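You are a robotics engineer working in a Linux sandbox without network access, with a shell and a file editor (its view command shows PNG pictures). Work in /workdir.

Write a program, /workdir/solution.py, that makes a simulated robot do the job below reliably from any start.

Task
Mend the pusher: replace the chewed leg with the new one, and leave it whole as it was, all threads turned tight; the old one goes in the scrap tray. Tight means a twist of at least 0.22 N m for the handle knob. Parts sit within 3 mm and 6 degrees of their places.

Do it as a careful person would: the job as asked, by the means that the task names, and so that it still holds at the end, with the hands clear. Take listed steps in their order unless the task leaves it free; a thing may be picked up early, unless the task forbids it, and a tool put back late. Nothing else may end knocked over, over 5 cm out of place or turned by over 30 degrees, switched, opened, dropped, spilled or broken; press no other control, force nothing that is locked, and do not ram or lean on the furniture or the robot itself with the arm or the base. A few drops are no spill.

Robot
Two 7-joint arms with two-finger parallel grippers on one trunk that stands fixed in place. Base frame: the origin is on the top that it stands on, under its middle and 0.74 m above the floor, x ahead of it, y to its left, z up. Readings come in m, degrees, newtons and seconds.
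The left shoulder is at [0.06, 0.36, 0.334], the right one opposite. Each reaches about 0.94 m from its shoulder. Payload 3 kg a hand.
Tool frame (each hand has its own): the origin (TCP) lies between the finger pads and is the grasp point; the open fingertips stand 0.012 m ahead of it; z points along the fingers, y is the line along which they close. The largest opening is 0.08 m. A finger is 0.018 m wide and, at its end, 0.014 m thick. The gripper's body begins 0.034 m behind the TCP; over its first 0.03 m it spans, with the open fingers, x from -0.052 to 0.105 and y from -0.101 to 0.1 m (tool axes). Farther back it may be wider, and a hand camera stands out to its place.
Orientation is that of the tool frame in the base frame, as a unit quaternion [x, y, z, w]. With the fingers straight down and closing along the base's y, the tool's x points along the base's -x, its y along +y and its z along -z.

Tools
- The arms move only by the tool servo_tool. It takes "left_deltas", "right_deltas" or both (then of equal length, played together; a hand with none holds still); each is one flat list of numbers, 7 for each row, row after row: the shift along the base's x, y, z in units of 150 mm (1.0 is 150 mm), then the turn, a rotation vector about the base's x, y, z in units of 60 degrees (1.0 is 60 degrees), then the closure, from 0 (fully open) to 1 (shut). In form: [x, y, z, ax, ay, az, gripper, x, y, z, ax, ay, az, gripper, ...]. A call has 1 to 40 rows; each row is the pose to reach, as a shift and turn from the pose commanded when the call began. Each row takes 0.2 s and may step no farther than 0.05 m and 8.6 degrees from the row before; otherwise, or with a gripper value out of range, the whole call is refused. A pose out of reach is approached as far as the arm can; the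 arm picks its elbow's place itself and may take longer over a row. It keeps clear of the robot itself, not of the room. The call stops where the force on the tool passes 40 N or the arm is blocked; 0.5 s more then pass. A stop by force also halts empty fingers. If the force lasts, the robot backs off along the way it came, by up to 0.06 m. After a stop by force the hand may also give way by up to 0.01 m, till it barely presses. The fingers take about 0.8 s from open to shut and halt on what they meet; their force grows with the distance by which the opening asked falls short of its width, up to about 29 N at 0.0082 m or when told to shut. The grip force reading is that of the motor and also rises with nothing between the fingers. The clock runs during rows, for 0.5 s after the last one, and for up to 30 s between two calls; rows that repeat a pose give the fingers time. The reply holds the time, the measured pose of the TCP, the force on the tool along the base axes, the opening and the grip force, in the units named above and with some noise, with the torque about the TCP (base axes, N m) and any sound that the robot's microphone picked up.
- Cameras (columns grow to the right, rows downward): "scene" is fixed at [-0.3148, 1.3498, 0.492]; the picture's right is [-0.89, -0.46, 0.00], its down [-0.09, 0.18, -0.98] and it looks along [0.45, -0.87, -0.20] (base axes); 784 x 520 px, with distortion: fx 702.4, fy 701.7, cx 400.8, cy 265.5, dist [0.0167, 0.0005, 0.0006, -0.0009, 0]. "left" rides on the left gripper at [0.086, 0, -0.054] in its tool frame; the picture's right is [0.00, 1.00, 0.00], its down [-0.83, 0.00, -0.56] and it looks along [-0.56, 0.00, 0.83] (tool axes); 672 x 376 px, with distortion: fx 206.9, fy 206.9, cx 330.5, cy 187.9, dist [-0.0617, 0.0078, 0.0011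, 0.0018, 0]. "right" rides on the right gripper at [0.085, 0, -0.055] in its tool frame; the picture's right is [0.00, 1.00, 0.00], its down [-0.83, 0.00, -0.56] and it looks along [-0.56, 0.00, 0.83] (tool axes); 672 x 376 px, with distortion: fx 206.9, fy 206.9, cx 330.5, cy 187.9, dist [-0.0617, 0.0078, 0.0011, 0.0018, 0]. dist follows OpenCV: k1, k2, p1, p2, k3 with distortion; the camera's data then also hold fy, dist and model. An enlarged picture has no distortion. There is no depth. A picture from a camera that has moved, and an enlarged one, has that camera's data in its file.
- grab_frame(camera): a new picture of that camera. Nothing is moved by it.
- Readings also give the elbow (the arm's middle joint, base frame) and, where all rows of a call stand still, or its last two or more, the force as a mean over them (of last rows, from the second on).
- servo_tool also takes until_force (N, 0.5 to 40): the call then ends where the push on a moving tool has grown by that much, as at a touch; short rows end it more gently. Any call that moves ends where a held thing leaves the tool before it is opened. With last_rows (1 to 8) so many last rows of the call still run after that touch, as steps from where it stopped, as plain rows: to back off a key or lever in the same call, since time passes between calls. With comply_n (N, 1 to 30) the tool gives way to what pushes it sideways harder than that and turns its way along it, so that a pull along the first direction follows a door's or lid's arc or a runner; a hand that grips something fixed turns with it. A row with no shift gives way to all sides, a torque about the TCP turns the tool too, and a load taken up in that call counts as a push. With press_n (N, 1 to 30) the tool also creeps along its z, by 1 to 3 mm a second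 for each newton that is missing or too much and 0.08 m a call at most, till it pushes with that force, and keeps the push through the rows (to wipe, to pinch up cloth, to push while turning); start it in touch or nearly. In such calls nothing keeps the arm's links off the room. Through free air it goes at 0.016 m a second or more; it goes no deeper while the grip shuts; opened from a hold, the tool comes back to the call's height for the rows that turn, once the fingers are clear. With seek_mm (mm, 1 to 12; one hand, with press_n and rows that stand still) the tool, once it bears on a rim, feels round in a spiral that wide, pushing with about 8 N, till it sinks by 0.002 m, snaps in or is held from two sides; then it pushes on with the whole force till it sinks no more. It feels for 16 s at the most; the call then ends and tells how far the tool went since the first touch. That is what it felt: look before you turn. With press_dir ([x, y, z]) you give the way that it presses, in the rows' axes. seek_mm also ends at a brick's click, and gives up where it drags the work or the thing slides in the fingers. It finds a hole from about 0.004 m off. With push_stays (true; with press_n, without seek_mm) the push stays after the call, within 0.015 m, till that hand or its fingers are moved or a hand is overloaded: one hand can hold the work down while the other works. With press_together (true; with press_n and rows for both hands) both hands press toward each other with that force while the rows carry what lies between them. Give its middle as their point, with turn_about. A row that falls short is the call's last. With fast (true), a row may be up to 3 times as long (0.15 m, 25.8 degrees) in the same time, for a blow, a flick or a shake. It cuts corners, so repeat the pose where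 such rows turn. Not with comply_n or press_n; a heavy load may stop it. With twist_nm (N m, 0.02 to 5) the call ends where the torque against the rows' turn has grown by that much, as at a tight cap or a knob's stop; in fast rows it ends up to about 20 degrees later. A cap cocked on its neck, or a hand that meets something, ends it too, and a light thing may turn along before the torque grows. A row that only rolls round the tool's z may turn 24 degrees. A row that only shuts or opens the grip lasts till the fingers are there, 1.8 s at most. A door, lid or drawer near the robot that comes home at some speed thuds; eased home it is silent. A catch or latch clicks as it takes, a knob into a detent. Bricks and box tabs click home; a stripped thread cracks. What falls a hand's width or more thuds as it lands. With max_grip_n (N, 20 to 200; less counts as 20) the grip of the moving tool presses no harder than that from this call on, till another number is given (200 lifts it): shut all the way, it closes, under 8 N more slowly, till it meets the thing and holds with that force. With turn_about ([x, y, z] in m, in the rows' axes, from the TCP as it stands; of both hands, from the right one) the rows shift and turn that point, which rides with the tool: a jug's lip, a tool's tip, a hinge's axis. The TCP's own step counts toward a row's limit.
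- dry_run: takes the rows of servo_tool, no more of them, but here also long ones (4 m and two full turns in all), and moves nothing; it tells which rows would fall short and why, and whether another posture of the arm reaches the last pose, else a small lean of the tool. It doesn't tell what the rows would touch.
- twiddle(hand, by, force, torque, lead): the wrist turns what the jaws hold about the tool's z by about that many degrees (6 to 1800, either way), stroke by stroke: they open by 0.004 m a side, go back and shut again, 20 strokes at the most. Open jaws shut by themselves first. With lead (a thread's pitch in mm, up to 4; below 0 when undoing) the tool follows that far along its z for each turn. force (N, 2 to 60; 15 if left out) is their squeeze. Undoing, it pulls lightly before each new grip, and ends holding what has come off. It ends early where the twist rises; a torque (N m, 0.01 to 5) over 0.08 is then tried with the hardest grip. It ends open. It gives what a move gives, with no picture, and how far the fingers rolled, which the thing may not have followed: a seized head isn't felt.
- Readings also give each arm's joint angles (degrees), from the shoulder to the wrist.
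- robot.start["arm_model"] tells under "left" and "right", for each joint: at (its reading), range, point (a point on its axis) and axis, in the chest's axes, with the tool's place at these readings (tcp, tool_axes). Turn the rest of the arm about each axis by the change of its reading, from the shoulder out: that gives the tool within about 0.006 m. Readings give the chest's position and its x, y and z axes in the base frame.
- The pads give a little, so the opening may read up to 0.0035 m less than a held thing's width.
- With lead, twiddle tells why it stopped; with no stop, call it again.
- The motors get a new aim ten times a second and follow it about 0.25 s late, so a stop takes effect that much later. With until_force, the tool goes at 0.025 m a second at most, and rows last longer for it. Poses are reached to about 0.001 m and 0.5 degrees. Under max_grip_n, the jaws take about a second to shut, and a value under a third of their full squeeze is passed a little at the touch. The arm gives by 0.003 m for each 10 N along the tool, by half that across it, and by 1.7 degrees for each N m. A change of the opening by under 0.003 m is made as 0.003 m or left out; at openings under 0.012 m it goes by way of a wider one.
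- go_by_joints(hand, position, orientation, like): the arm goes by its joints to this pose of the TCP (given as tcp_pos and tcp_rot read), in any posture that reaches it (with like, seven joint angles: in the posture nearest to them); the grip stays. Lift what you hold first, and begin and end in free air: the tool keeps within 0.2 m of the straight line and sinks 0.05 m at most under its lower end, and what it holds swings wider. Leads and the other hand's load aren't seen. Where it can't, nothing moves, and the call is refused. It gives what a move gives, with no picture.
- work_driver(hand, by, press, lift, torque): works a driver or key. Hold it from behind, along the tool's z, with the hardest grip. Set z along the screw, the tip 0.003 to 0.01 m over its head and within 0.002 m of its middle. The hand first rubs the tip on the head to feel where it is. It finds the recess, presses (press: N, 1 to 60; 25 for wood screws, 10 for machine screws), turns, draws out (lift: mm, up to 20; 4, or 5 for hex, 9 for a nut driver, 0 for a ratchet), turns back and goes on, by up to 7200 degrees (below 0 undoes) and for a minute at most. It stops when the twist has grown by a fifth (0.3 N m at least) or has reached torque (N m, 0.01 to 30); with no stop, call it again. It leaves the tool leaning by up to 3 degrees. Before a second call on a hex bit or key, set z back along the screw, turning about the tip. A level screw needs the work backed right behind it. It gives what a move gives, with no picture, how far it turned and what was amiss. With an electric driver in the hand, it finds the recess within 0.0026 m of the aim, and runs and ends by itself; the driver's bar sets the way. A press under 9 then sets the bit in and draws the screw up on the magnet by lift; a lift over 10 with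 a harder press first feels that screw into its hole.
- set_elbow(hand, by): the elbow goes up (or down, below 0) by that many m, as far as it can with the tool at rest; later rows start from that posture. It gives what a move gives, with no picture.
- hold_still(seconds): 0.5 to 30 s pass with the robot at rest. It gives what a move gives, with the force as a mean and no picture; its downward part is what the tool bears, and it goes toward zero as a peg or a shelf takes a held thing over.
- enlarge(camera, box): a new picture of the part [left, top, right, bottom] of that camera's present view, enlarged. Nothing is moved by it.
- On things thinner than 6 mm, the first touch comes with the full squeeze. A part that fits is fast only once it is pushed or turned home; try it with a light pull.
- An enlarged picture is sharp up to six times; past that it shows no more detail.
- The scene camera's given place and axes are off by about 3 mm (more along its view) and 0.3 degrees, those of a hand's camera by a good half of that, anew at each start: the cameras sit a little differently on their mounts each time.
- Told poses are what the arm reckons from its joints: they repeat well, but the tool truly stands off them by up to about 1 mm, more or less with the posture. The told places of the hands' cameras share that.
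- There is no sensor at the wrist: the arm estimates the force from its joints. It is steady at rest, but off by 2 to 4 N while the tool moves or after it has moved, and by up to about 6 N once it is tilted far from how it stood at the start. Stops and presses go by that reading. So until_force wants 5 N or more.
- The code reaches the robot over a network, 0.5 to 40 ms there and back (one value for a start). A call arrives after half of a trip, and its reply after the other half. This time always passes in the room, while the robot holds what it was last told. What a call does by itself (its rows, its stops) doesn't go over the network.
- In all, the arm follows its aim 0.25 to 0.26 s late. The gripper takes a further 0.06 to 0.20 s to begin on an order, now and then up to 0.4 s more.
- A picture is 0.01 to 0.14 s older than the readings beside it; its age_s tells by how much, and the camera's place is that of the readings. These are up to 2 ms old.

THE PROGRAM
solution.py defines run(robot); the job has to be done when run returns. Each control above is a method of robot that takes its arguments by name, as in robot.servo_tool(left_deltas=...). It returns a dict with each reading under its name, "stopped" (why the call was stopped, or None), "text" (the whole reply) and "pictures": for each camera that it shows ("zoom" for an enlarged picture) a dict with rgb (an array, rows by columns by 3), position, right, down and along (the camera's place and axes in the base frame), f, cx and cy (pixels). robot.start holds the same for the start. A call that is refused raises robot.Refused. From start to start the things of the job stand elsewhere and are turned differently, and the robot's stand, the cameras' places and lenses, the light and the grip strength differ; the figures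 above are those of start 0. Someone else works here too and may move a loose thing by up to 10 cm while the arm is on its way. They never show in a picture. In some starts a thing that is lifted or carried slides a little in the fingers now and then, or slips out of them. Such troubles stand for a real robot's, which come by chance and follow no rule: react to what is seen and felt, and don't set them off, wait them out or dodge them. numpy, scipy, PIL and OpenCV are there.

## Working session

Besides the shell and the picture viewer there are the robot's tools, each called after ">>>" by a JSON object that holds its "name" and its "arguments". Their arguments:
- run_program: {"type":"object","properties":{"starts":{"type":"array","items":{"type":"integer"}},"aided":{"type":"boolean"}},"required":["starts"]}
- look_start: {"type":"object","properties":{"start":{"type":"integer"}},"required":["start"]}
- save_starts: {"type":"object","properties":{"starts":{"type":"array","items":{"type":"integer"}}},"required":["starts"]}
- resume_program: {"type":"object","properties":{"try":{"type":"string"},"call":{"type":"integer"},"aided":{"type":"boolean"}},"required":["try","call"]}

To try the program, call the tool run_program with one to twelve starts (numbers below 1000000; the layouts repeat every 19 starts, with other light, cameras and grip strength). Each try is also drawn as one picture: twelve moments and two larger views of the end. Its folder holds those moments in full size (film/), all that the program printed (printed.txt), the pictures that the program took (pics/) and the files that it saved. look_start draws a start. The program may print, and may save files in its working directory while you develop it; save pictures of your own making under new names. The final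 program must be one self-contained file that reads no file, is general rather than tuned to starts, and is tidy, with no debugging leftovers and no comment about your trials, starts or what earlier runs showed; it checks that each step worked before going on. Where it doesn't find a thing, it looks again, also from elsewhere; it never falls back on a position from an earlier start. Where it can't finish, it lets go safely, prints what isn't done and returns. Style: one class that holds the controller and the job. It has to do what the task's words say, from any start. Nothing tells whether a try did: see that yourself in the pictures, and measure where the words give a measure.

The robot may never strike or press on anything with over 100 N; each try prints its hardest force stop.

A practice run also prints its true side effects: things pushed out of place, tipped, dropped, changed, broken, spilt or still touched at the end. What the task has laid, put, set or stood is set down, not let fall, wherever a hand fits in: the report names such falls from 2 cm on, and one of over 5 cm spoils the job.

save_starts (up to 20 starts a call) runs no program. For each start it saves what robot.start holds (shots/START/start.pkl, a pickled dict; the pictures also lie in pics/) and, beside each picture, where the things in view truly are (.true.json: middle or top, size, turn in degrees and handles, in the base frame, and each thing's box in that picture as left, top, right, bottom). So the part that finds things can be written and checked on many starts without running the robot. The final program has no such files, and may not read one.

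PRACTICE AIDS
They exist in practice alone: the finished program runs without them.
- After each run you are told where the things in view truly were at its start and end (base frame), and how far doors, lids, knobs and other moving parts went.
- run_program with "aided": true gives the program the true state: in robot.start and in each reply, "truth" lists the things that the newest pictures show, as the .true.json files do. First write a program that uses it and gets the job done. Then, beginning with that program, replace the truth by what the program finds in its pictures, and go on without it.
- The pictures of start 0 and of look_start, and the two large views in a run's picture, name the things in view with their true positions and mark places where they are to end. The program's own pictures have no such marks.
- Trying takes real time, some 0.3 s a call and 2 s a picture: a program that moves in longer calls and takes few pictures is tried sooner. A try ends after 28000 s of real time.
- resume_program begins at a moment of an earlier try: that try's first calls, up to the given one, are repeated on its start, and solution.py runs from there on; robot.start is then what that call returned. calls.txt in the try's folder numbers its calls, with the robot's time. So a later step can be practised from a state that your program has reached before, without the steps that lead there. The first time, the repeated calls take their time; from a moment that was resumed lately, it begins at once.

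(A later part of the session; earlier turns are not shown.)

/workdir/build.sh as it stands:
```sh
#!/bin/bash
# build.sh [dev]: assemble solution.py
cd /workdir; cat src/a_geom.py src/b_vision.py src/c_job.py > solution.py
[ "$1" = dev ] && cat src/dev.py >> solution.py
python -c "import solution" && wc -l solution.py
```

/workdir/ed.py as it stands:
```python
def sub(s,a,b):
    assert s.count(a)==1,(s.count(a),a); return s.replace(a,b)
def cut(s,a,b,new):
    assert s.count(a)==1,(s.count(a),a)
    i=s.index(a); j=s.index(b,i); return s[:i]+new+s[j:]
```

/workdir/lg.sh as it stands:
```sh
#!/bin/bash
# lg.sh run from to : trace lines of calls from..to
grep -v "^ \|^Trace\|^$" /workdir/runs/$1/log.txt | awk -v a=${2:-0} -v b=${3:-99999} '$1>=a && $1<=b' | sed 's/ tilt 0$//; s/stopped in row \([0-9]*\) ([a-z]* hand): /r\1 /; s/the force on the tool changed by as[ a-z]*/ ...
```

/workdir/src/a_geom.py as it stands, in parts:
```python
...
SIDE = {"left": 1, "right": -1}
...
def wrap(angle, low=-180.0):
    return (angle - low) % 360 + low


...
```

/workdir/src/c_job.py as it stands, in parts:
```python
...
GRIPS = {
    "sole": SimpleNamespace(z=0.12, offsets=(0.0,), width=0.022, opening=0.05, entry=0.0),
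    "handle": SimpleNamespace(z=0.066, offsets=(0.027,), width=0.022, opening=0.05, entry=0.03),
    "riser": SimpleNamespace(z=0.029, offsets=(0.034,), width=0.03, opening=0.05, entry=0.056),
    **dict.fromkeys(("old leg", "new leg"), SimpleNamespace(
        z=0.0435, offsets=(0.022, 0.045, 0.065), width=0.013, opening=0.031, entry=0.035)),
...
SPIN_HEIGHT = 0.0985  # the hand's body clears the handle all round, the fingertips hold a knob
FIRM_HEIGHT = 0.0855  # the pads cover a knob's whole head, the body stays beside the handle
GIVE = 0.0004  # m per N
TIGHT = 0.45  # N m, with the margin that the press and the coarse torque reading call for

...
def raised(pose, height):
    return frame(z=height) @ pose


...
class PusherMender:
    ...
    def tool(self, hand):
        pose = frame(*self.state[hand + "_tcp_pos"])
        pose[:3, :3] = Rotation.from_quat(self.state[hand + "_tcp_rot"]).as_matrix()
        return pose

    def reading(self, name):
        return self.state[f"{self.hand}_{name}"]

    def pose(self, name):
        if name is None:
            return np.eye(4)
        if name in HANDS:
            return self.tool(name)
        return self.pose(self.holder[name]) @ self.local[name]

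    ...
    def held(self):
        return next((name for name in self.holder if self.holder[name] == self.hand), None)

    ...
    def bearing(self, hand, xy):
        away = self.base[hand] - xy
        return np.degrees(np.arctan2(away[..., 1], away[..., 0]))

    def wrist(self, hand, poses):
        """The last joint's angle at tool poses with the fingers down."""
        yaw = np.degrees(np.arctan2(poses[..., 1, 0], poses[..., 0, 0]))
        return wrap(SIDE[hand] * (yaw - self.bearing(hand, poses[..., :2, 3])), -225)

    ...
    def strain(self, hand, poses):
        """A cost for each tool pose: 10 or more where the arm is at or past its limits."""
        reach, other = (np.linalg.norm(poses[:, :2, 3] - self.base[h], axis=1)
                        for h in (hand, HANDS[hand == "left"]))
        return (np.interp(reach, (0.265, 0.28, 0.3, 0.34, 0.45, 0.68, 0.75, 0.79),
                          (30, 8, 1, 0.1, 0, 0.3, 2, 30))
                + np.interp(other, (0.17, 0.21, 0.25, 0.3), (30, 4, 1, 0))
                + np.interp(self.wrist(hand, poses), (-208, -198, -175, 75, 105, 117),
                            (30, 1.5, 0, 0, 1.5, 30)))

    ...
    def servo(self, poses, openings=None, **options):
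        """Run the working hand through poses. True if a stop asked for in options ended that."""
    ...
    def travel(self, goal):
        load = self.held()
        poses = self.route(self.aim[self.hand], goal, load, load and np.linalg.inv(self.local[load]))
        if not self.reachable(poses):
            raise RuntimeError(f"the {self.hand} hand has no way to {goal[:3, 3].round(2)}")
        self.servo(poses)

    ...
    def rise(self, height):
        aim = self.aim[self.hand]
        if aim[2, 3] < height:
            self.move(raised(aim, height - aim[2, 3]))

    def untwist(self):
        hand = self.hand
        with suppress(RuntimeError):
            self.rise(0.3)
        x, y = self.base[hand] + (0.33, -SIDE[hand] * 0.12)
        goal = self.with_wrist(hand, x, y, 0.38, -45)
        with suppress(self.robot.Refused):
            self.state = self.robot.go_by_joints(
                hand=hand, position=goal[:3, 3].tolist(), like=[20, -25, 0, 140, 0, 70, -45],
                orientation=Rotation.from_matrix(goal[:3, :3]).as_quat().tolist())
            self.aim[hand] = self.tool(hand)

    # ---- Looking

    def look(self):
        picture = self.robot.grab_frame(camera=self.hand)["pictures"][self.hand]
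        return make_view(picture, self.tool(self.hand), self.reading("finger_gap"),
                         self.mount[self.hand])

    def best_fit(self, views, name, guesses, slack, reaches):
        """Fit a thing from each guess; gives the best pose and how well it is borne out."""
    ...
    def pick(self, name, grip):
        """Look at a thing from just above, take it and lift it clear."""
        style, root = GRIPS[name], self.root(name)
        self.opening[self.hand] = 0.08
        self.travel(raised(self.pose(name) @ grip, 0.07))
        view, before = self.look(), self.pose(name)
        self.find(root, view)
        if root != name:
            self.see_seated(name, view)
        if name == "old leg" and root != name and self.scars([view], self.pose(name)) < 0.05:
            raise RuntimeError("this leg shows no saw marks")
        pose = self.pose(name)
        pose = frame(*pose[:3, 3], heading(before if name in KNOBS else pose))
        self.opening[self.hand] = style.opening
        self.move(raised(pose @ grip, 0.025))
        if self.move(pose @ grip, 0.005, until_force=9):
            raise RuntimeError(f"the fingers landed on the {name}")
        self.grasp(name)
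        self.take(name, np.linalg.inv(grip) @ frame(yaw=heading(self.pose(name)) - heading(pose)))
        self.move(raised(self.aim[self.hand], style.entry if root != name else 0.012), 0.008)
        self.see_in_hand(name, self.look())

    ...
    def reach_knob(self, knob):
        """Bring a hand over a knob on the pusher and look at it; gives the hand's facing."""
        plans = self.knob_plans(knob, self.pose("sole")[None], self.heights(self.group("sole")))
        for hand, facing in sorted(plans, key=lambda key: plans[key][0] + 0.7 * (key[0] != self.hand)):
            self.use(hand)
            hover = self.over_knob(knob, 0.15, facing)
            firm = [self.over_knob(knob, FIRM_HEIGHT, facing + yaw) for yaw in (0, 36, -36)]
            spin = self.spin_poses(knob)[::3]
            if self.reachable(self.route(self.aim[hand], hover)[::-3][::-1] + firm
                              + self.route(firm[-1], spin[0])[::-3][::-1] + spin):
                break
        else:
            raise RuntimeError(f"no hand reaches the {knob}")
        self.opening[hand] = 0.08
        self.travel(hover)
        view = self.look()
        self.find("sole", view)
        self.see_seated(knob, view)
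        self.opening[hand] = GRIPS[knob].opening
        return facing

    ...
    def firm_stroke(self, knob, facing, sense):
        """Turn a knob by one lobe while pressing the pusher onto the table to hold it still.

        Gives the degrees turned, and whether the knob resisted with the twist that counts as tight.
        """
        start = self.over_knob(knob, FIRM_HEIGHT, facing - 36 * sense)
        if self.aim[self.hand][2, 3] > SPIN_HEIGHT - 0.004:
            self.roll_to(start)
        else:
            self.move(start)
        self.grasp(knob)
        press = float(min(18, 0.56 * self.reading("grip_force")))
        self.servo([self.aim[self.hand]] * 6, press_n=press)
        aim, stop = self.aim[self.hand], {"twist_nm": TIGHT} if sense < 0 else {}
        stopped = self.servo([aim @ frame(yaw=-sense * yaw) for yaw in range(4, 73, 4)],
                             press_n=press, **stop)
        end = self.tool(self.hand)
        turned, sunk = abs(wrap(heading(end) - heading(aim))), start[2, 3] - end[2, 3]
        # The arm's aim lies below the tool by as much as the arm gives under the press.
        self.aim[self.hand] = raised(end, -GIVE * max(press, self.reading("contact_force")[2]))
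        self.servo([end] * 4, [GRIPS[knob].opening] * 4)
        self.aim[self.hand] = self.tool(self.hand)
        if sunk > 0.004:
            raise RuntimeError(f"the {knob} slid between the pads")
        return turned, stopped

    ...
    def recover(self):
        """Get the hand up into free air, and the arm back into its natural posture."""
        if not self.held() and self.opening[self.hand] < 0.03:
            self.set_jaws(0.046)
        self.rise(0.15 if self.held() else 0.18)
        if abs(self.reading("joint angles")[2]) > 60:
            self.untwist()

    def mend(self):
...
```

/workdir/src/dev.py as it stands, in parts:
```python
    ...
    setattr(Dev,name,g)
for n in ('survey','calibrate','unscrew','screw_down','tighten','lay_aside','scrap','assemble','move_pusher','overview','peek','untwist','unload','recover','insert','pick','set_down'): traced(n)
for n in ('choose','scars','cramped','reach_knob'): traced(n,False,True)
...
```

```bash
cd /workdir && cat > mv.sh <<'E'
#!/bin/bash
grep "^[0-9]* [0-9]*s [lr] " /workdir/runs/$1/moves.txt | awk -v a=${2:-0} -v b=${3:-99999} '$1>=a && $1<=b' | sed 's/stopped in row \([0-9]*\) ([a-z]* hand): /r\1 /; s/the force on the tool changed by as[ a-z]*/touch /; s/  */ /g' | cut -c1-${W:-230}
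E
chmod +x mv.sh; ./lg.sh 023_start13 215 325; ./mv.sh 023_start13 296 322; echo; ./lg.sh 023_start3 35 62; ./mv.sh 023_start3 40 60
```

```text
217 401s    fit riser/None n1 sup 0.81 d -0.2 0.8 -0.1 | -0.0 0.0 0.1 err 0.1 -0.2 -0.1 0.1
220 404s    < grasp riser None gap 0.0298 32.0 z 0.029 q [ 40  33  23 128 -31  25  13]
222 405s    fit riser/right n1 sup 0.80 d -0.0 -0.5 -0.5 | 0.0 0.0 -0.2 err -0.4 -0.6 -1.0 0.0
223 405s   < choose riser sole right cost 0.0 goal [0.364 0.052] -131
223 405s   > insert riser r
223 405s    > peek sole r
226 407s     fit riser/right n1 sup 0.96 d -0.1 0.1 0.1 | -0.0 0.2 0.1 err 0.2 -0.7 -0.9 -0.4
226 407s     fit sole/None n1 sup 0.82 d 0.2 -1.6 0.8 | 0.0 -0.1 0.2 err -0.5 -0.2 -0.1 -0.2
229 409s    fit riser/right n1 sup 0.86 d 0.0 0.2 0.1 | -0.0 -0.1 -0.0 err -0.4 -1.1 -0.4 -0.1
232 412s     stop: r6 touch [0.3406 0.0272 0.0568] F [1.1, 0.4, 0.7] Tz -0.12
232 414s    < lower  -0.0006 gap 0.0298 32.1 z 0.0568 q [ 31  22  20 140 -22  20  21]
235 416s   fit sole/None n1 sup 0.81 d -0.3 -0.5 -1.3 | 0.1 0.0 -0.1 err -0.8 -0.8 -1.4 -0.3
235 416s   fit riser/sole n1 sup 0.94 d 0.0 -0.5 -0.1 | 0.0 0.0 0.1 err -0.7 -1.2 -0.9 -0.2
235 416s  > assemble handle r
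236 416s   < choose handle sole right cost 0.8 goal [0.363 0.053] -131
236 416s   > pick handle r
239 421s    fit handle/None n1 sup 0.95 d -0.5 1.6 0.5 | -0.0 0.0 0.2 err -0.2 0.2 0.5 0.2
242 425s    < grasp handle None gap 0.0218 31.4 z 0.067 q [  13   12   23  156  -18   14 -157]
244 426s    fit handle/right n1 sup 0.92 d -0.1 0.2 -0.1 | -0.1 0.2 -0.0 err 0.4 -0.2 0.2 -0.0
245 426s   < choose handle sole right cost 0.0 goal [0.363 0.053] -131
245 426s   > insert handle r
245 426s    > peek sole r
248 431s     fit handle/right n1 sup 0.92 d -0.3 -1.1 0.5 | 0.1 0.3 -0.0 err 0.3 -0.8 1.7 0.3
248 431s     fit sole/None n1 sup 0.81 d 0.0 0.2 0.6 | -0.0 0.0 -0.1 err -0.7 -0.5 -0.7 -0.3
251 432s    fit handle/right n1 sup 0.90 d -0.3 0.1 -0.7 | 0.0 0.3 -0.2 err -0.4 -0.9 0.7 -0.3 tilt 1
254 435s     stop: r6 touch [0.3464 0.0317 0.1219] F [-1.4, 0.0, 1.6] Tz -0.03
254 437s    < lower  0.0012 gap 0.0218 32.2 z 0.1219 q [ 22  13  30 140 -13  30  14]
257 439s   fit sole/None n1 sup 0.78 d 0.2 0.7 0.7 | -0.0 -0.0 0.1 err 0.1 -0.6 -0.1 -0.2
257 439s   fit handle/sole n1 sup 0.95 d -0.2 0.1 1.2 | -0.0 0.1 -0.1 err -0.0 -0.5 1.7 -0.3
257 439s  > assemble first knob r
261 446s   < choose first knob sole left cost 1.1 goal [0.428 0.126] 171
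261 446s   > pick first knob l
264 451s    fit first knob/None n3 sup 0.82 d -0.8 -0.4 0.1 | 0.0 0.0 1.3 err -1.0 0.6 -0.4 2.2
267 455s    < grasp first knob None gap 0.032 31.7 z 0.0266 q [  1  19  18 158 -53   7   7]
269 456s    fit first knob/left n3 sup 0.88 d -0.2 0.6 -0.4 | -0.0 -0.0 0.8 err -0.9 1.2 0.1 2.7
270 456s   < choose first knob sole left cost 0.0 goal [0.428 0.126] 173
270 456s   > insert first knob l
273 458s    fit first knob/left n3 sup 0.85 d 0.7 -0.4 0.0 | -0.0 0.0 -3.5 err -0.3 0.6 0.3 -0.8
273 458s    fit sole/None n1 sup 0.72 d 0.1 1.3 -0.9 | 0.0 -0.0 -0.1 err 0.2 0.7 -1.0 -0.3
276 460s     stop: r5 touch [0.4295 0.125  0.0978] F [-0.5, -0.8, 0.6] Tz -0.09
276 462s    < lower  -0.0006 gap 0.032 31.9 z 0.0978 q [-20  15  47 148 -27  24 -11]
279 464s   fit sole/None n1 sup 0.70 d -0.0 0.2 -0.4 | 0.0 0.0 -0.1 err -0.4 1.6 -1.4 -0.3
279 464s   fit first knob/sole n3 sup 0.90 d -0.0 -0.2 0.4 | 0.0 -0.0 12.1 err 0.8 0.6 0.0 -1.3
279 464s  > screw_down first knob l
283 466s    fit sole/None n1 sup 0.88 d -0.4 0.1 0.3 | -0.0 -0.1 0.2 err -0.9 1.8 -1.1 -0.2
283 466s    fit first knob/sole n3 sup 0.93 d -0.1 -0.1 -0.1 | 0.0 0.0 1.3 err 0.3 0.5 0.1 0.2
283 466s   < reach_knob first knob 0.0
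294 517s   < spin first knob None gap 0.033 31.9 z 0.0973 q [ -49   42   74  144  -66   45 -110]
296 519s  > tighten first knob l
300 521s    fit sole/None n1 sup 0.77 d -0.9 -0.4 1.0 | -0.0 0.1 -1.0 err -1.1 0.6 -0.1 -0.1
300 521s    fit first knob/sole n3 sup 0.93 d -0.1 0.1 0.6 | -0.0 0.0 13.5 err -1.8 1.3 0.6 0.4
300 521s   < reach_knob first knob 0.0
303 527s    < grasp first knob None gap 0.0326 31.9 z 0.0855 q [-34  26  59 145 -49  30 -29]
306 534s   < firm_stroke first knob [71.9042  0.    ] gap 0.0456 0.0 z 0.0861 q [-42  35  66 144 -60  36 -94]
308 538s    < grasp first knob None gap 0.0326 31.8 z 0.0855 q [-32  25  57 146 -47  29 -31]
311 545s   < firm_stroke first knob [71.6648  0.    ] gap 0.0454 0.0 z 0.0851 q [-41  33  65 144 -59  35 -95]
313 549s    < grasp first knob None gap 0.0325 32.1 z 0.0869 q [-31  24  56 146 -44  28 -32]
316 556s   < firm_stroke first knob [71.4844  0.    ] gap 0.0464 0.1 z 0.0877 q [-41  32  65 144 -56  35 -96]
318 560s    < grasp first knob None gap 0.0323 31.7 z 0.0853 q [-29  23  55 146 -44  27 -33]
320 562s    stop: r8 the torque grew by the amount asked; the [0.4315 0.1247 0.0845] F [-3.8, 3.2, 2.6] Tz -0.16
321 566s   SETBACK the left hand was stopped: None
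321 566s  > recover  l
322 568s   > untwist  l
324 573s  > tighten first knob l
296 519s l n2 0.9s to [0.4296 0.1251 0.1674] -7.4 err [-0.6 -0.3 0. ] [-0.1 0.1 0. ] gap 0.0461 F [-2.1, 2.1, -1.5] Tz -0.04 q [ -62 40 91 145 -55 52 -116] {} 
299 521s l n8 2.2s to [0.4294 0.1253 0.1494] 48.8 err [ 0.7 -0.2 -0.3] [ 0. 0. -0.2] gap 0.08 F [1.0, -0.3, 0.1] Tz -0.08 q [-58 28 85 146 -46 41 -66] {} 
301 522s l n3 1.5s to [0.4309 0.125 0.1495] 83.9 err [-0.1 -0.5 0.1] [ 0.1 0.1 -0.3] gap 0.0461 F [-1.4, 0.8, 0.2] Tz -0.07 q [-56 20 84 147 -36 36 -38] {} 
302 526s l n13 3.2s to [0.4309 0.125 0.0859] 83.9 err [-0.2 -0.2 0.4] [ 0.2 -0. 0. ] gap 0.0461 F [-1.0, -0.8, -0.1] Tz -0.1 q [-34 26 59 145 -49 30 -29] {'until_force': 9} 
303 527s l n1 1.4s to [0.4309 0.125 0.0858] 83.9 err [-0.3 -0.4 0.3] [-0. -0.2 0. ] gap 0.0326 F [-2.5, -1.3, 0.1] Tz -0.06 q [-34 26 59 145 -49 30 -29] {} 
304 529s l n6 1.7s to [0.4308 0.125 0.0857] 83.9 err [-0.4 0.1 0.3] [0.1 0. 0. ] gap 0.0326 F [-6.5, 3.1, 20.2] Tz -0.08 q [-34 26 58 145 -48 30 -30] {'press_n': 17.864} 
305 533s l n18 4.1s to [0.4308 0.1245 0.0854] 11.8 err [ 0.6 -0.6 0.6] [-0.4 0.1 -0.1] gap 0.0326 F [-2.0, 2.7, 17.3] Tz -0.02 q [-42 35 66 144 -60 36 -94] {'press_n': 17.864, 'twist_nm': 0.45} 
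306 534s l n4 1.3s to [0.4313 0.1252 0.0848] 11.9 err [-1. 0.1 -1.3] [ 0. -0. 0.] gap 0.0456 F [-0.7, 0.1, -0.8] Tz -0.04 q [-42 35 66 144 -60 36 -94] {} 
307 537s l n10 2.6s to [0.4309 0.125 0.0859] 83.9 err [0.5 0.4 0.5] [ 0.2 -0.2 -0.1] gap 0.0456 F [-1.0, -0.4, -1.1] Tz 0.05 q [-32 25 57 146 -47 29 -31] {} 
308 538s l n1 1.4s to [0.431 0.1252 0.0858] 83.9 err [0.3 0. 0.2] [ 0.1 -0.1 0.1] gap 0.0326 F [-1.8, -0.6, 0.0] Tz 0.0 q [-32 25 57 146 -47 29 -31] {} 
309 540s l n6 1.7s to [0.4311 0.1252 0.0857] 83.9 err [-0.2 0.6 0.3] [ 0.2 -0.2 0.1] gap 0.0326 F [-5.3, 3.9, 19.6] Tz 0.0 q [-32 25 57 145 -46 29 -31] {'press_n': 17.808000000000003} 
310 544s l n18 4.1s to [0.4316 0.125 0.0854] 11.8 err [1.4 0.6 0.5] [-0.3 0.3 -0.3] gap 0.0325 F [-1.5, 1.2, 15.9] Tz 0.06 q [-41 34 65 144 -59 36 -95] {'press_n': 17.808000000000003, 'twist_nm': 0.45} 
311 545s l n4 1.4s to [0.4331 0.1247 0.0849] 12.2 err [-2.1 -1. -0.2] [ 0. -0. 0.6] gap 0.0454 F [-1.0, -0.6, -1.0] Tz 0.05 q [-41 33 65 144 -59 35 -95] {} 
312 548s l n10 2.5s to [0.4309 0.125 0.0859] 83.9 err [ 0.1 0.1 -1.1] [ 0.1 -0.2 -0.5] gap 0.0454 F [-0.2, 1.7, -0.1] Tz -0.09 q [-31 23 56 146 -44 28 -32] {} 
313 549s l n1 1.4s to [0.4309 0.1251 0.0862] 84.0 err [ 0.2 0.2 -0.8] [ 0.2 -0. 0. ] gap 0.0325 F [-1.1, 1.3, 1.3] Tz -0.06 q [-31 24 56 146 -44 28 -32] {} 
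314 551s l n6 1.7s to [0.431 0.1251 0.0863] 84.0 err [-0.1 0.5 -0.6] [ 0.2 -0. 0. ] gap 0.0325 F [-4.4, 4.6, 18.0] Tz -0.07 q [-31 24 56 146 -44 28 -32] {'press_n': 17.976000000000003} 
315 555s l n18 4.1s to [0.4315 0.1249 0.0869] 12.0 err [1.7 1. 0.7] [-0.3 0.2 -0.5] gap 0.0323 F [-0.7, 3.5, 17.1] Tz -0.08 q [-40 32 64 144 -57 35 -96] {'press_n': 17.976000000000003, 'twist_nm': 0.45} 
316 556s l n4 1.4s to [0.4334 0.1243 0.0862] 12.5 err [-1.5 -1. -1.5] [ 0.1 -0.2 0.3] gap 0.0464 F [0.0, 1.6, -0.2] Tz -0.12 q [-41 32 65 144 -56 35 -96] {} 
317 559s l n10 2.5s to [0.4309 0.125 0.0859] 83.9 err [-0.5 -0.4 -0.4] [-0. -0.2 -0.2] gap 0.0464 F [0.1, -0.9, -2.4] Tz -0.13 q [-30 23 55 146 -43 27 -33] {} 
318 560s l n1 1.4s to [0.4308 0.1249 0.086 ] 83.9 err [-0.2 -0.2 0.7] [ 0.1 -0. 0.1] gap 0.0323 F [-0.2, -0.9, -2.2] Tz -0.02 q [-29 23 55 146 -44 27 -33] {} 
319 562s l n6 1.7s to [0.4308 0.1249 0.0858] 83.9 err [-0.4 0.3 0.7] [-0.1 -0. 0.2] gap 0.0323 F [-3.8, 1.8, 17.0] Tz -0.12 q [-29 23 54 146 -44 27 -33] {'press_n': 17.752000000000002} 
320 565s l n18 3.0s to [0.431 0.1244 0.0851] 11.7 err [ 0.5 -0.2 0.6] [ 0.1 -0. -45. ] gap 0.0322 F [-3.8, 3.2, 2.6] Tz -0.16 q [-33 26 58 145 -49 29 -56] {'press_n': 17.752000000000002, 'twist_nm': 0.45} r8 the torque grew by the
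321 566s l n4 1.3s to [0.4315 0.1247 0.0845] 56.7 err [-0.1 -0.2 -6.8] [ 0. 0. -0.5] gap 0.0461 F [-1.5, 0.1, -1.4] Tz -0.01 q [-35 25 60 146 -47 30 -57] {} 
322 568s l n3 1.1s to [0.4313 0.1247 0.18 ] 57.2 err [ 0.1 0.9 -0.1] [-0.2 0. -0. ] gap 0.0461 F [-2.4, 0.5, -3.4] Tz -0.07 q [-67 20 97 147 -32 40 -68] {} 

37 61s   fit sole/None n1 sup 0.60 d 0.7 1.8 0.0 | -0.0 -0.0 0.1 err 1.9 0.3 -0.4 -0.4
37 61s   < scars  0.3294
37 61s   < scars  0.0028
37 61s  < cramped  0.0
37 61s  > unscrew first knob l
41 65s    fit sole/None n1 sup 0.72 d 0.4 0.3 0.3 | 0.1 0.0 -0.0 err 1.3 -0.3 -0.2 -0.5
41 65s    fit first knob/sole n3 sup 0.93 d 0.1 -0.0 -0.2 | -0.0 0.0 35.8 err -0.2 -0.2 0.6 -0.7
41 65s   < reach_knob first knob 0.0
44 71s    < grasp first knob None gap 0.0333 44.0 z 0.086 q [104  -1 -41 169  -4  12 -75]
47 78s   SETBACK the left hand was stopped: None
47 78s  > recover  l
48 79s  > unscrew first knob l
52 81s    fit sole/None n1 sup 0.82 d 0.4 0.1 0.1 | -0.0 0.0 -0.2 err 0.8 -0.4 -0.0 0.3
52 81s    fit first knob/sole n3 sup 0.95 d -0.0 -0.1 0.1 | 0.0 -0.0 -1.9 err -0.4 1.4 -0.0 -2.7
52 81s   < reach_knob first knob 0.0
55 88s    < grasp first knob None gap 0.0333 43.8 z 0.0858 q [124  -1 -61 168  -6  12 -74]
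56 88s    stop: r2 the force on the tool passed its limit a [0.1997 0.0631 0.0841] F [0.0, -0.5, 1.0] Tz -0.03
57 88s    stop: r2 the force on the tool passed its limit a [0.1999 0.0628 0.0838] F [1.0, 2.2, 3.1] Tz -0.08
58 91s   SETBACK the left hand was stopped: None
58 91s  > recover  l
59 92s  > unscrew first knob l
40 65s l n14 4.4s to [0.1992 0.0643 0.15 ] 73.5 err [-0. -0.1 0.8] [ 0.2 -0. 0.2] gap 0.0801 F [-0.9, -0.1, 2.2] Tz 0.08 q [ 88 -18 -28 169 -17 28 -30] {} 
42 67s l n3 1.5s to [0.1992 0.0638 0.1498] 37.5 err [-0. -0.2 0.2] [0.1 0. 0.3] gap 0.0458 F [0.2, -0.3, 1.0] Tz 0.0 q [ 95 -19 -36 168 -23 30 -62] {} 
43 70s l n13 3.1s to [0.1992 0.0638 0.0858] 37.5 err [ 0.3 0.1 -0.4] [-0. 0.1 0. ] gap 0.0458 F [1.5, 1.1, 2.4] Tz 0.06 q [104 -1 -41 169 -4 12 -75] {'until_force': 9} 
44 71s l n1 1.1s to [0.1993 0.0638 0.0859] 37.5 err [ 0.3 -0.2 -0.1] [-0. 0.1 0. ] gap 0.0333 F [0.3, 3.5, 6.7] Tz 0.08 q [104 -1 -41 169 -4 12 -75] {} 
45 73s l n6 1.7s to [0.1993 0.0639 0.0859] 37.5 err [0.5 0.8 0. ] [0.3 0.2 0. ] gap 0.0333 F [-2.6, 7.3, 18.1] Tz -0.04 q [105 -1 -41 168 -3 13 -76] {'press_n': 18.0} 
46 77s l n18 4.2s to [0.2002 0.0636 0.0859] 109.5 err [-0.5 0.3 0.1] [-0.1 -0.2 0.2] gap 0.0333 F [-1.2, 4.6, 18.3] Tz -0.07 q [101 -1 -37 168 -3 12 -4] {'press_n': 18.0} 
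47 78s l n4 1.3s to [0.2007 0.0632 0.0858] 109.3 err [ 1. -0.4 -4. ] [-0.4 -0.1 -0.1] gap 0.0462 F [-0.1, 0.5, 0.2] Tz -0.12 q [100 -2 -37 169 -8 13 0] {} 
48 79s l n3 1.1s to [0.2 0.064 0.18 ] 109.4 err [ 0.1 -0.3 0.5] [0.1 0.3 0.1] gap 0.0462 F [0.7, 0.6, 2.3] Tz 0.03 q [ 92 -25 -32 167 -23 37 10] {} 
51 81s l n5 1.6s to [0.1992 0.0638 0.1503] 73.5 err [-0.2 0. -0.1] [0.1 0.1 0.1] gap 0.0801 F [-1.2, 0.2, 1.4] Tz 0.08 q [100 -20 -42 168 -27 31 -23] {} 
53 83s l n3 1.9s to [0.1996 0.0631 0.1503] 37.3 err [-0.6 -0.2 0.3] [0.2 0.2 0.3] gap 0.0458 F [-0.1, -0.3, 0.2] Tz -0.01 q [106 -22 -50 167 -33 32 -55] {} 
54 86s l n13 3.1s to [0.1996 0.0631 0.086 ] 37.3 err [-0. -0.6 0.2] [ 0.2 0.1 -0.2] gap 0.0458 F [2.9, 0.4, 1.2] Tz 0.1 q [124 -1 -61 168 -6 12 -73] {'until_force': 9} 
55 88s l n1 1.5s to [0.1995 0.0633 0.0859] 37.3 err [-0. -0.5 0.1] [ 0.2 0.1 -0.1] gap 0.0333 F [3.4, 0.5, 2.1] Tz 0.12 q [124 -1 -61 168 -6 12 -74] {} 
56 88s l n6 0.8s to [0.1994 0.0633 0.0859] 37.4 err [0.1 0.4 1.8] [ 0.2 0.3 -0.2] gap 0.0333 F [0.0, -0.5, 1.0] Tz -0.03 q [126 0 -62 168 -3 12 -76] {'press_n': 18.0} r2 the force on the tool passed its limit at 44 N (the readings
57 89s l n18 1.0s to [0.1997 0.0631 0.0841] 109.6 err [-0.4 0.1 0.3] [-0.1 0.2 70.4] gap 0.0333 F [1.0, 2.2, 3.1] Tz -0.08 q [126 0 -62 168 -3 12 -74] {'press_n': 18.0} r2 the force on the tool passed its limit at 52 N (the readin
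58 91s l n4 1.3s to [0.1999 0.0628 0.0838] 39.2 err [ 0.7 -0.5 -7.5] [ 0.3 -0.2 0. ] gap 0.0465 F [-0.2, 1.3, 0.5] Tz -0.08 q [122 -4 -61 168 -14 15 -66] {} 
59 92s l n3 1.1s to [0.2001 0.0636 0.18 ] 39.2 err [ 0.5 -0.3 -0.3] [-0.2 -0.1 -0. ] gap 0.0465 F [0.1, 2.1, -0.1] Tz -0.14 q [105 -30 -47 166 -34 41 -52] {} 
```

```bash
cd /workdir && grep -m2 "passed its limit" runs/023_start3/moves.txt | cut -c150-600; cat > solution.py <<'E'
import numpy as np
def run(robot):
    def p(tag,r): print(tag,r['time_s'],r['left_tcp_pos'],r['left_contact_force'],np.round(r['left_joint angles']).astype(int),r['left_elbow'],r['stopped']); return r
    def c(tag,rows,**k): return p(tag,robot.servo_tool(left_deltas=[float(v) for dz,a,g in rows for v in (0,0,dz/0.15,0,0,a/60,g)],**k))
    print(robot.start['arm_model']['left']['range'] if 'arm_model' in robot.start else '')
    p('start',robot.start)
    for by in (0.2,0.05):
        r=p('elbow',robot.set_elbow(hand='left',by=by))
    print(r['text'][:300])
    c('shut',[(0,0,1)])
    c('press',[(0,0,1)]*6,press_n=18)
    c('stroke',[(0,4*i,1) for i in range(1,19)],press_n=18)
    c('open',[(0,0,0.425),(0.008,0,0.425)])
E
```

```text
-76] {'press_n': 18.0} stopped in row 2 (left hand): the force on the tool passed its limit at 44 N (the readings are from after the stop); the commanded pose is now the measured one
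 12 -74] {'press_n': 18.0} stopped in row 2 (left hand): the force on the tool passed its limit at 52 N (the readings are from after the stop); the commanded pose is now the measured one
```

>>> {"name": "resume_program", "arguments": {"try": "023_start3", "call": 54, "aided": true}}

```text
start 3: the program ran to its end; ended at 92 s after 6 calls; force stops 2, the hardest at 47 N; side effects: none; picture: runs/024_start3/film.png
truly, at the start (base frame, m): pusher sole middle [0.172, -0.029, 0.039], turned -106.0 degrees; leg middle [0.358, -0.131, 0.022], turned -83.0 degrees; leg middle [0.189, -0.034, 0.022], turned 74.0 degrees; riser middle [0.172, -0.029, 0.041], turned -106.0 degrees; pusher handle middle [0.172, -0.029, 0.092], turned -106.0 degrees; handle knob middle [0.199, 0.064, 0.076], turned -106.0 degrees; handle knob middle [0.144, -0.124, 0.076], turned -106.0 degrees; chewed leg middle [0.155, -0.024, 0.022], turned -106.0 degrees; scrap top [0.406, 0.144, 0.004], turned 54.0 degrees; pusher leaflet middle [0.634, 0.05, 0.133], turned -90.0 degrees; clamp knob middle [0.45, 0.402, 0.013], turned -70.0 degrees; scrap tray middle [0.406, 0.144, 0.015], turned 54.0 degrees; clamp knob middle [0.45, 0.477, 0.013], turned -90.0 degrees; feather middle [0.358, 0.418, 0.008], turned -90.0 degrees; feather middle [0.359, 0.466, 0.008], turned -93.0 degrees
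truly, at the end (base frame, m): pusher sole middle [0.172, -0.03, 0.039], turned -107.0 degrees; leg middle [0.358, -0.131, 0.022], turned -83.0 degrees; leg middle [0.19, -0.035, 0.022], turned 73.0 degrees; riser middle [0.172, -0.03, 0.041], turned -107.0 degrees; pusher handle middle [0.172, -0.03, 0.092], turned -107.0 degrees; handle knob middle [0.144, -0.124, 0.076], turned -107.0 degrees; chewed leg middle [0.155, -0.025, 0.022], turned -107.0 degrees; scrap top [0.406, 0.144, 0.004], turned 54.0 degrees; scrap tray middle [0.406, 0.144, 0.015], turned 54.0 degrees; feather middle [0.358, 0.418, 0.008], turned -90.0 degrees; pusher leaflet middle [0.634, 0.05, 0.133], turned -90.0 degrees; clamp knob middle [0.45, 0.402, 0.013], turned -70.0 degrees; feather middle [0.359, 0.466, 0.008], turned -93.0 degrees
[[-164.0, 164.0], [-99.0, 99.0], [-164.0, 164.0], [6.0, 174.0], [-164.0, 164.0], [-33.0, 179.0], [-209.0, 119.0]]
start 86.0 [0.1991, 0.0634, 0.0857] [2.9, 0.4, 1.2] [124  -1 -61 168  -6  12 -73] [0.1019, 0.2929, 0.651] None
elbow 86.8 [0.1991, 0.0634, 0.0857] [3.0, 0.4, 1.2] [124  -1 -61 168  -6  12 -73] [0.1019, 0.2929, 0.651] None
elbow 87.7 [0.1991, 0.0633, 0.0858] [3.0, 0.4, 1.1] [124  -1 -61 168  -6  12 -73] [0.1019, 0.2929, 0.651] None
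time_s: 87.7
left_tcp_pos: [0.1991, 0.0633, 0.0858]
left_tcp_rot: [0.947, 0.321, 0.001, -0.002]
left_contact_force: [3.0, 0.4, 1.1]
left_ft_torque: [-0.04, 0.26, 0.09]
left_finger_gap: 0.0458
left_grip_force: 0.1
left_joint angles: [124.1, -1.4, -60.9, 168.5, -6.3, 12.4, -73.3]
left_elbow: [0.1019, 
shut 89.1 [0.1991, 0.0633, 0.0858] [3.3, 1.1, 1.5] [124  -1 -61 168  -6  12 -73] [0.1009, 0.2929, 0.651] None
press 89.9 [0.1998, 0.0634, 0.0847] [1.1, 1.0, 0.9] [126  -1 -62 168  -4  12 -75] [0.099, 0.2891, 0.6509] stopped in row 2 (left hand): the force on the tool passed its limit at 43 N (the readings are from after the stop); the commanded pose is now the measured one
stroke 90.9 [0.1998, 0.0631, 0.084] [0.7, 2.7, -0.1] [126   0 -62 168  -2  12 -74] [0.097, 0.287, 0.65] stopped in row 2 (left hand): the force on the tool passed its limit at 47 N (the readings are from after the stop); the commanded pose is now the measured one
open 92.0 [0.1993, 0.064, 0.0922] [2.0, 1.3, -0.5] [122  -4 -61 168 -16  15 -64] [0.113, 0.309, 0.6521] None
```

```bash
cd /workdir && cat > solution.py <<'E'
import numpy as np
def run(robot):
    def p(tag,r): print(tag,r['time_s'],r['left_tcp_pos'],r['left_contact_force'],np.round(r['left_joint angles']).astype(int),r['left_elbow'],r['stopped']); return r
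    def c(tag,rows,**k): return p(tag,robot.servo_tool(left_deltas=[float(v) for dz,a,g in rows for v in (0,0,dz/0.15,0,0,a/60,g)],**k))
    p('start',robot.start)
    for by in (0.2,0.05):
        r=p('elbow',robot.set_elbow(hand='left',by=by))
    q=r['left_joint angles']
    r=p('joints',robot.go_by_joints(hand='left',position=r['left_tcp_pos'],orientation=r['left_tcp_rot'],like=[65,q[1],0,q[3],0,q[5],q[6]]))
    dz=0.0858-r['left_tcp_pos'][2]
    c('down',[(dz*i/13,0,0.425) for i in range(1,14)],until_force=9)
    for k in range(3):
        c('shut',[(0,0,1)])
        c('press',[(0,0,1)]*6,press_n=18)
        c('stroke',[(0,4*i,1) for i in range(1,19)],press_n=18)
        r=c('open',[(0,0,0.425),(0.008,0,0.425)])
        dz=0.0858-r['left_tcp_pos'][2]
        c('back',[(dz*i/10,-7.2*i,0.425) for i in range(1,11)])
E
```

```text
(no output)
```

>>> {"name": "resume_program", "arguments": {"try": "023_start3", "call": 53, "aided": true}}

```text
start 3: the program ran to its end; ended at 124 s after 19 calls; force stops 0; side effects: none; picture: runs/025_start3/film.png
truly, at the start (base frame, m): pusher sole middle [0.172, -0.029, 0.039], turned -106.0 degrees; leg middle [0.358, -0.131, 0.022], turned -83.0 degrees; leg middle [0.189, -0.034, 0.022], turned 74.0 degrees; riser middle [0.172, -0.029, 0.041], turned -106.0 degrees; pusher handle middle [0.172, -0.029, 0.092], turned -106.0 degrees; handle knob middle [0.199, 0.064, 0.076], turned -106.0 degrees; handle knob middle [0.144, -0.124, 0.076], turned -106.0 degrees; chewed leg middle [0.155, -0.024, 0.022], turned -106.0 degrees; scrap top [0.406, 0.144, 0.004], turned 54.0 degrees; pusher leaflet middle [0.634, 0.05, 0.133], turned -90.0 degrees; clamp knob middle [0.45, 0.402, 0.013],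 turned -70.0 degrees; scrap tray middle [0.406, 0.144, 0.015], turned 54.0 degrees; clamp knob middle [0.45, 0.477, 0.013], turned -90.0 degrees; feather middle [0.358, 0.418, 0.008], turned -90.0 degrees; feather middle [0.359, 0.466, 0.008], turned -93.0 degrees
truly, at the end (base frame, m): pusher sole middle [0.172, -0.03, 0.039], turned -106.0 degrees; leg middle [0.358, -0.131, 0.022], turned -83.0 degrees; leg middle [0.189, -0.035, 0.022], turned 73.0 degrees; riser middle [0.172, -0.03, 0.041], turned -106.0 degrees; pusher handle middle [0.172, -0.03, 0.092], turned -106.0 degrees; handle knob middle [0.144, -0.125, 0.076], turned -106.0 degrees; chewed leg middle [0.155, -0.025, 0.022], turned -107.0 degrees; scrap top [0.406, 0.144, 0.004], turned 54.0 degrees; scrap tray middle [0.406, 0.144, 0.015], turned 54.0 degrees; feather middle [0.275, 0.417, 0.008], turned -88.0 degrees; feather middle [0.358, 0.418, 0.008], turned -90.0 degrees; feather middle [0.275, 0.465, 0.008], turned -91.0 degrees; pusher leaflet middle [0.634, 0.05, 0.133], turned -90.0 degrees; clamp knob middle [0.45, 0.402, 0.013], turned -70.0 degrees; feather middle [0.359, 0.466, 0.008], turned -93.0 degrees
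start 82.9 [0.1989, 0.0628, 0.1499] [-0.1, -0.3, 0.2] [106 -22 -50 167 -33  32 -55] [0.1399, 0.4099, 0.647] None
elbow 83.9 [0.1992, 0.0631, 0.15] [-0.1, 1.0, 1.1] [ 99 -20 -41 168 -26  30 -60] [0.121, 0.4, 0.6519] None
elbow 85.0 [0.1992, 0.0632, 0.1499] [0.3, 1.6, 1.2] [ 85 -17 -24 169 -15  28 -67] [0.0919, 0.3849, 0.6579] None
joints 86.4 [0.1994, 0.0633, 0.1499] [1.3, 0.9, 1.5] [ 67 -16  -3 169  -2  28 -76] [0.06, 0.3702, 0.6601] None
down 89.5 [0.1995, 0.063, 0.086] [0.7, -0.7, 1.8] [ 68  -1  -3 168  -1  12 -77] [0.0939, 0.289, 0.651] None
shut 90.9 [0.1993, 0.0632, 0.086] [-0.1, 1.1, 3.7] [ 68  -1  -3 168  -1  12 -77] [0.0939, 0.289, 0.651] None
press 92.7 [0.1995, 0.063, 0.0859] [-1.9, 5.5, 18.7] [ 67  -1  -3 168  -1  12 -77] [0.0939, 0.289, 0.651] None
stroke 96.8 [0.2009, 0.0624, 0.086] [4.2, 3.7, 17.0] [ 67  -1  -2 168   0  12  -6] [0.0939, 0.2878, 0.6511] None
open 98.7 [0.199, 0.0634, 0.0883] [1.2, -0.3, -0.5] [ 67  -1  -2 169   0  13  -5] [0.0921, 0.2921, 0.652] None
back 101.3 [0.1993, 0.0629, 0.0862] [-1.0, -0.8, 1.2] [ 67  -1  -2 168  -1  12 -78] [0.0941, 0.2888, 0.651] None
shut 102.7 [0.1991, 0.0631, 0.0862] [-1.1, -1.4, 1.4] [ 67  -1  -2 168  -1  12 -77] [0.0941, 0.2888, 0.651] None
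press 104.4 [0.1993, 0.0629, 0.0862] [-2.4, 5.7, 18.1] [ 67  -1  -2 168  -1  12 -77] [0.0941, 0.2888, 0.651] None
stroke 108.5 [0.2007, 0.0622, 0.0864] [2.8, 4.1, 22.3] [ 67  -1  -2 168   0  12  -6] [0.0941, 0.2888, 0.651] None
open 110.5 [0.1988, 0.0631, 0.0877] [-1.0, -0.2, 1.9] [ 67  -1  -2 169   0  13  -6] [0.0921, 0.2909, 0.6521] None
back 113.0 [0.1988, 0.0629, 0.086] [0.2, 0.8, 2.0] [ 67  -1  -2 168  -1  12 -77] [0.094, 0.289, 0.651] None
shut 114.1 [0.1989, 0.0628, 0.0859] [1.8, 1.7, 2.8] [ 67  -1  -2 168   0  12 -78] [0.094, 0.289, 0.651] None
press 115.8 [0.1991, 0.0627, 0.0859] [-2.9, 3.8, 17.3] [ 67  -1  -2 168   0  13 -78] [0.0942, 0.2878, 0.651] None
stroke 120.0 [0.2006, 0.062, 0.0859] [0.3, 2.3, 17.6] [ 66   0  -2 168   1  12  -7] [0.0942, 0.2878, 0.651] None
open 121.5 [0.1994, 0.0634, 0.0877] [0.6, 0.4, 1.3] [ 66  -1  -2 169   1  13  -7] [0.092, 0.2909, 0.6522] None
back 124.0 [0.1993, 0.0632, 0.0867] [-0.7, 1.5, 0.2] [ 67  -1  -2 168   0  13 -78] [0.0931, 0.2898, 0.6509] None
```

```bash
cd /workdir && python - <<'E'
from ed import *
s=open('src/c_job.py').read()
s=cut(s,"    def untwist(self):","    # ---- Looking",'''    def untwist(self):
        """With the tool at rest in free air, bring a strayed elbow back into line with it."""
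        hand, aim, joints = self.hand, self.aim[self.hand], self.reading("joint angles")
        if abs(joints[2]) > 25:
            like = [-SIDE[hand] * wrap(self.bearing(hand, aim[:2, 3]) + 180),
                    joints[1] * np.cos(np.radians(joints[2])), 0, joints[3], 0,
                    joints[5] * np.cos(np.radians(joints[4])), self.wrist(hand, aim)]
            with suppress(self.robot.Refused):
                self.state = self.robot.go_by_joints(
                    hand=hand, position=aim[:3, 3].tolist(), like=[float(angle) for angle in like],
                    orientation=Rotation.from_matrix(aim[:3, :3]).as_quat().tolist())
                self.aim[hand] = self.tool(hand)

''')
s=sub(s,'''        self.rise(0.15 if self.held() else 0.18)
        if abs(self.reading("joint angles")[2]) > 60:
            self.untwist()
''','''        with suppress(RuntimeError):
            self.rise(0.2)
        self.untwist()
''')
s=sub(s,'''        self.travel(raised(self.pose(name) @ grip, 0.07))
''','''        self.travel(raised(self.pose(name) @ grip, 0.07))
        self.untwist()
''')
s=sub(s,'''        self.travel(hover)
''','''        self.travel(hover)
        self.untwist()
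''')
s=cut(s,"        # The arm's aim lies below","        if sunk > 0.004:",'''        # The press leaves the arm's aim some way below the tool, so this lift may come out short.
        with suppress(RuntimeError):
            self.servo([end, raised(end, 0.008)], [GRIPS[knob].opening] * 2)
        self.aim[self.hand] = self.tool(self.hand)
''')
s=sub(s,"GIVE = 0.0004  # m per N\n","")
s=sub(s,"        if self.aim[self.hand][2, 3] > SPIN_HEIGHT - 0.004:","        if self.aim[self.hand][2, 3] > SPIN_HEIGHT:")
s=sub(s,'''(0.265, 0.28, 0.3, 0.34, 0.45, 0.68, 0.75, 0.79),
                          (30, 8, 1, 0.1, 0, 0.3, 2, 30))''','''(0.265, 0.28, 0.3, 0.34, 0.38, 0.42, 0.68, 0.75, 0.79),
                          (30, 9, 4, 2.5, 0.8, 0, 0.3, 2, 30))''')
open('src/c_job.py','w').write(s)
s=open('src/dev.py').read()
s=sub(s,"'peek','untwist',","'peek',")
open('src/dev.py','w').write(s)
E
./build.sh dev
```

```text
1302 solution.py
```

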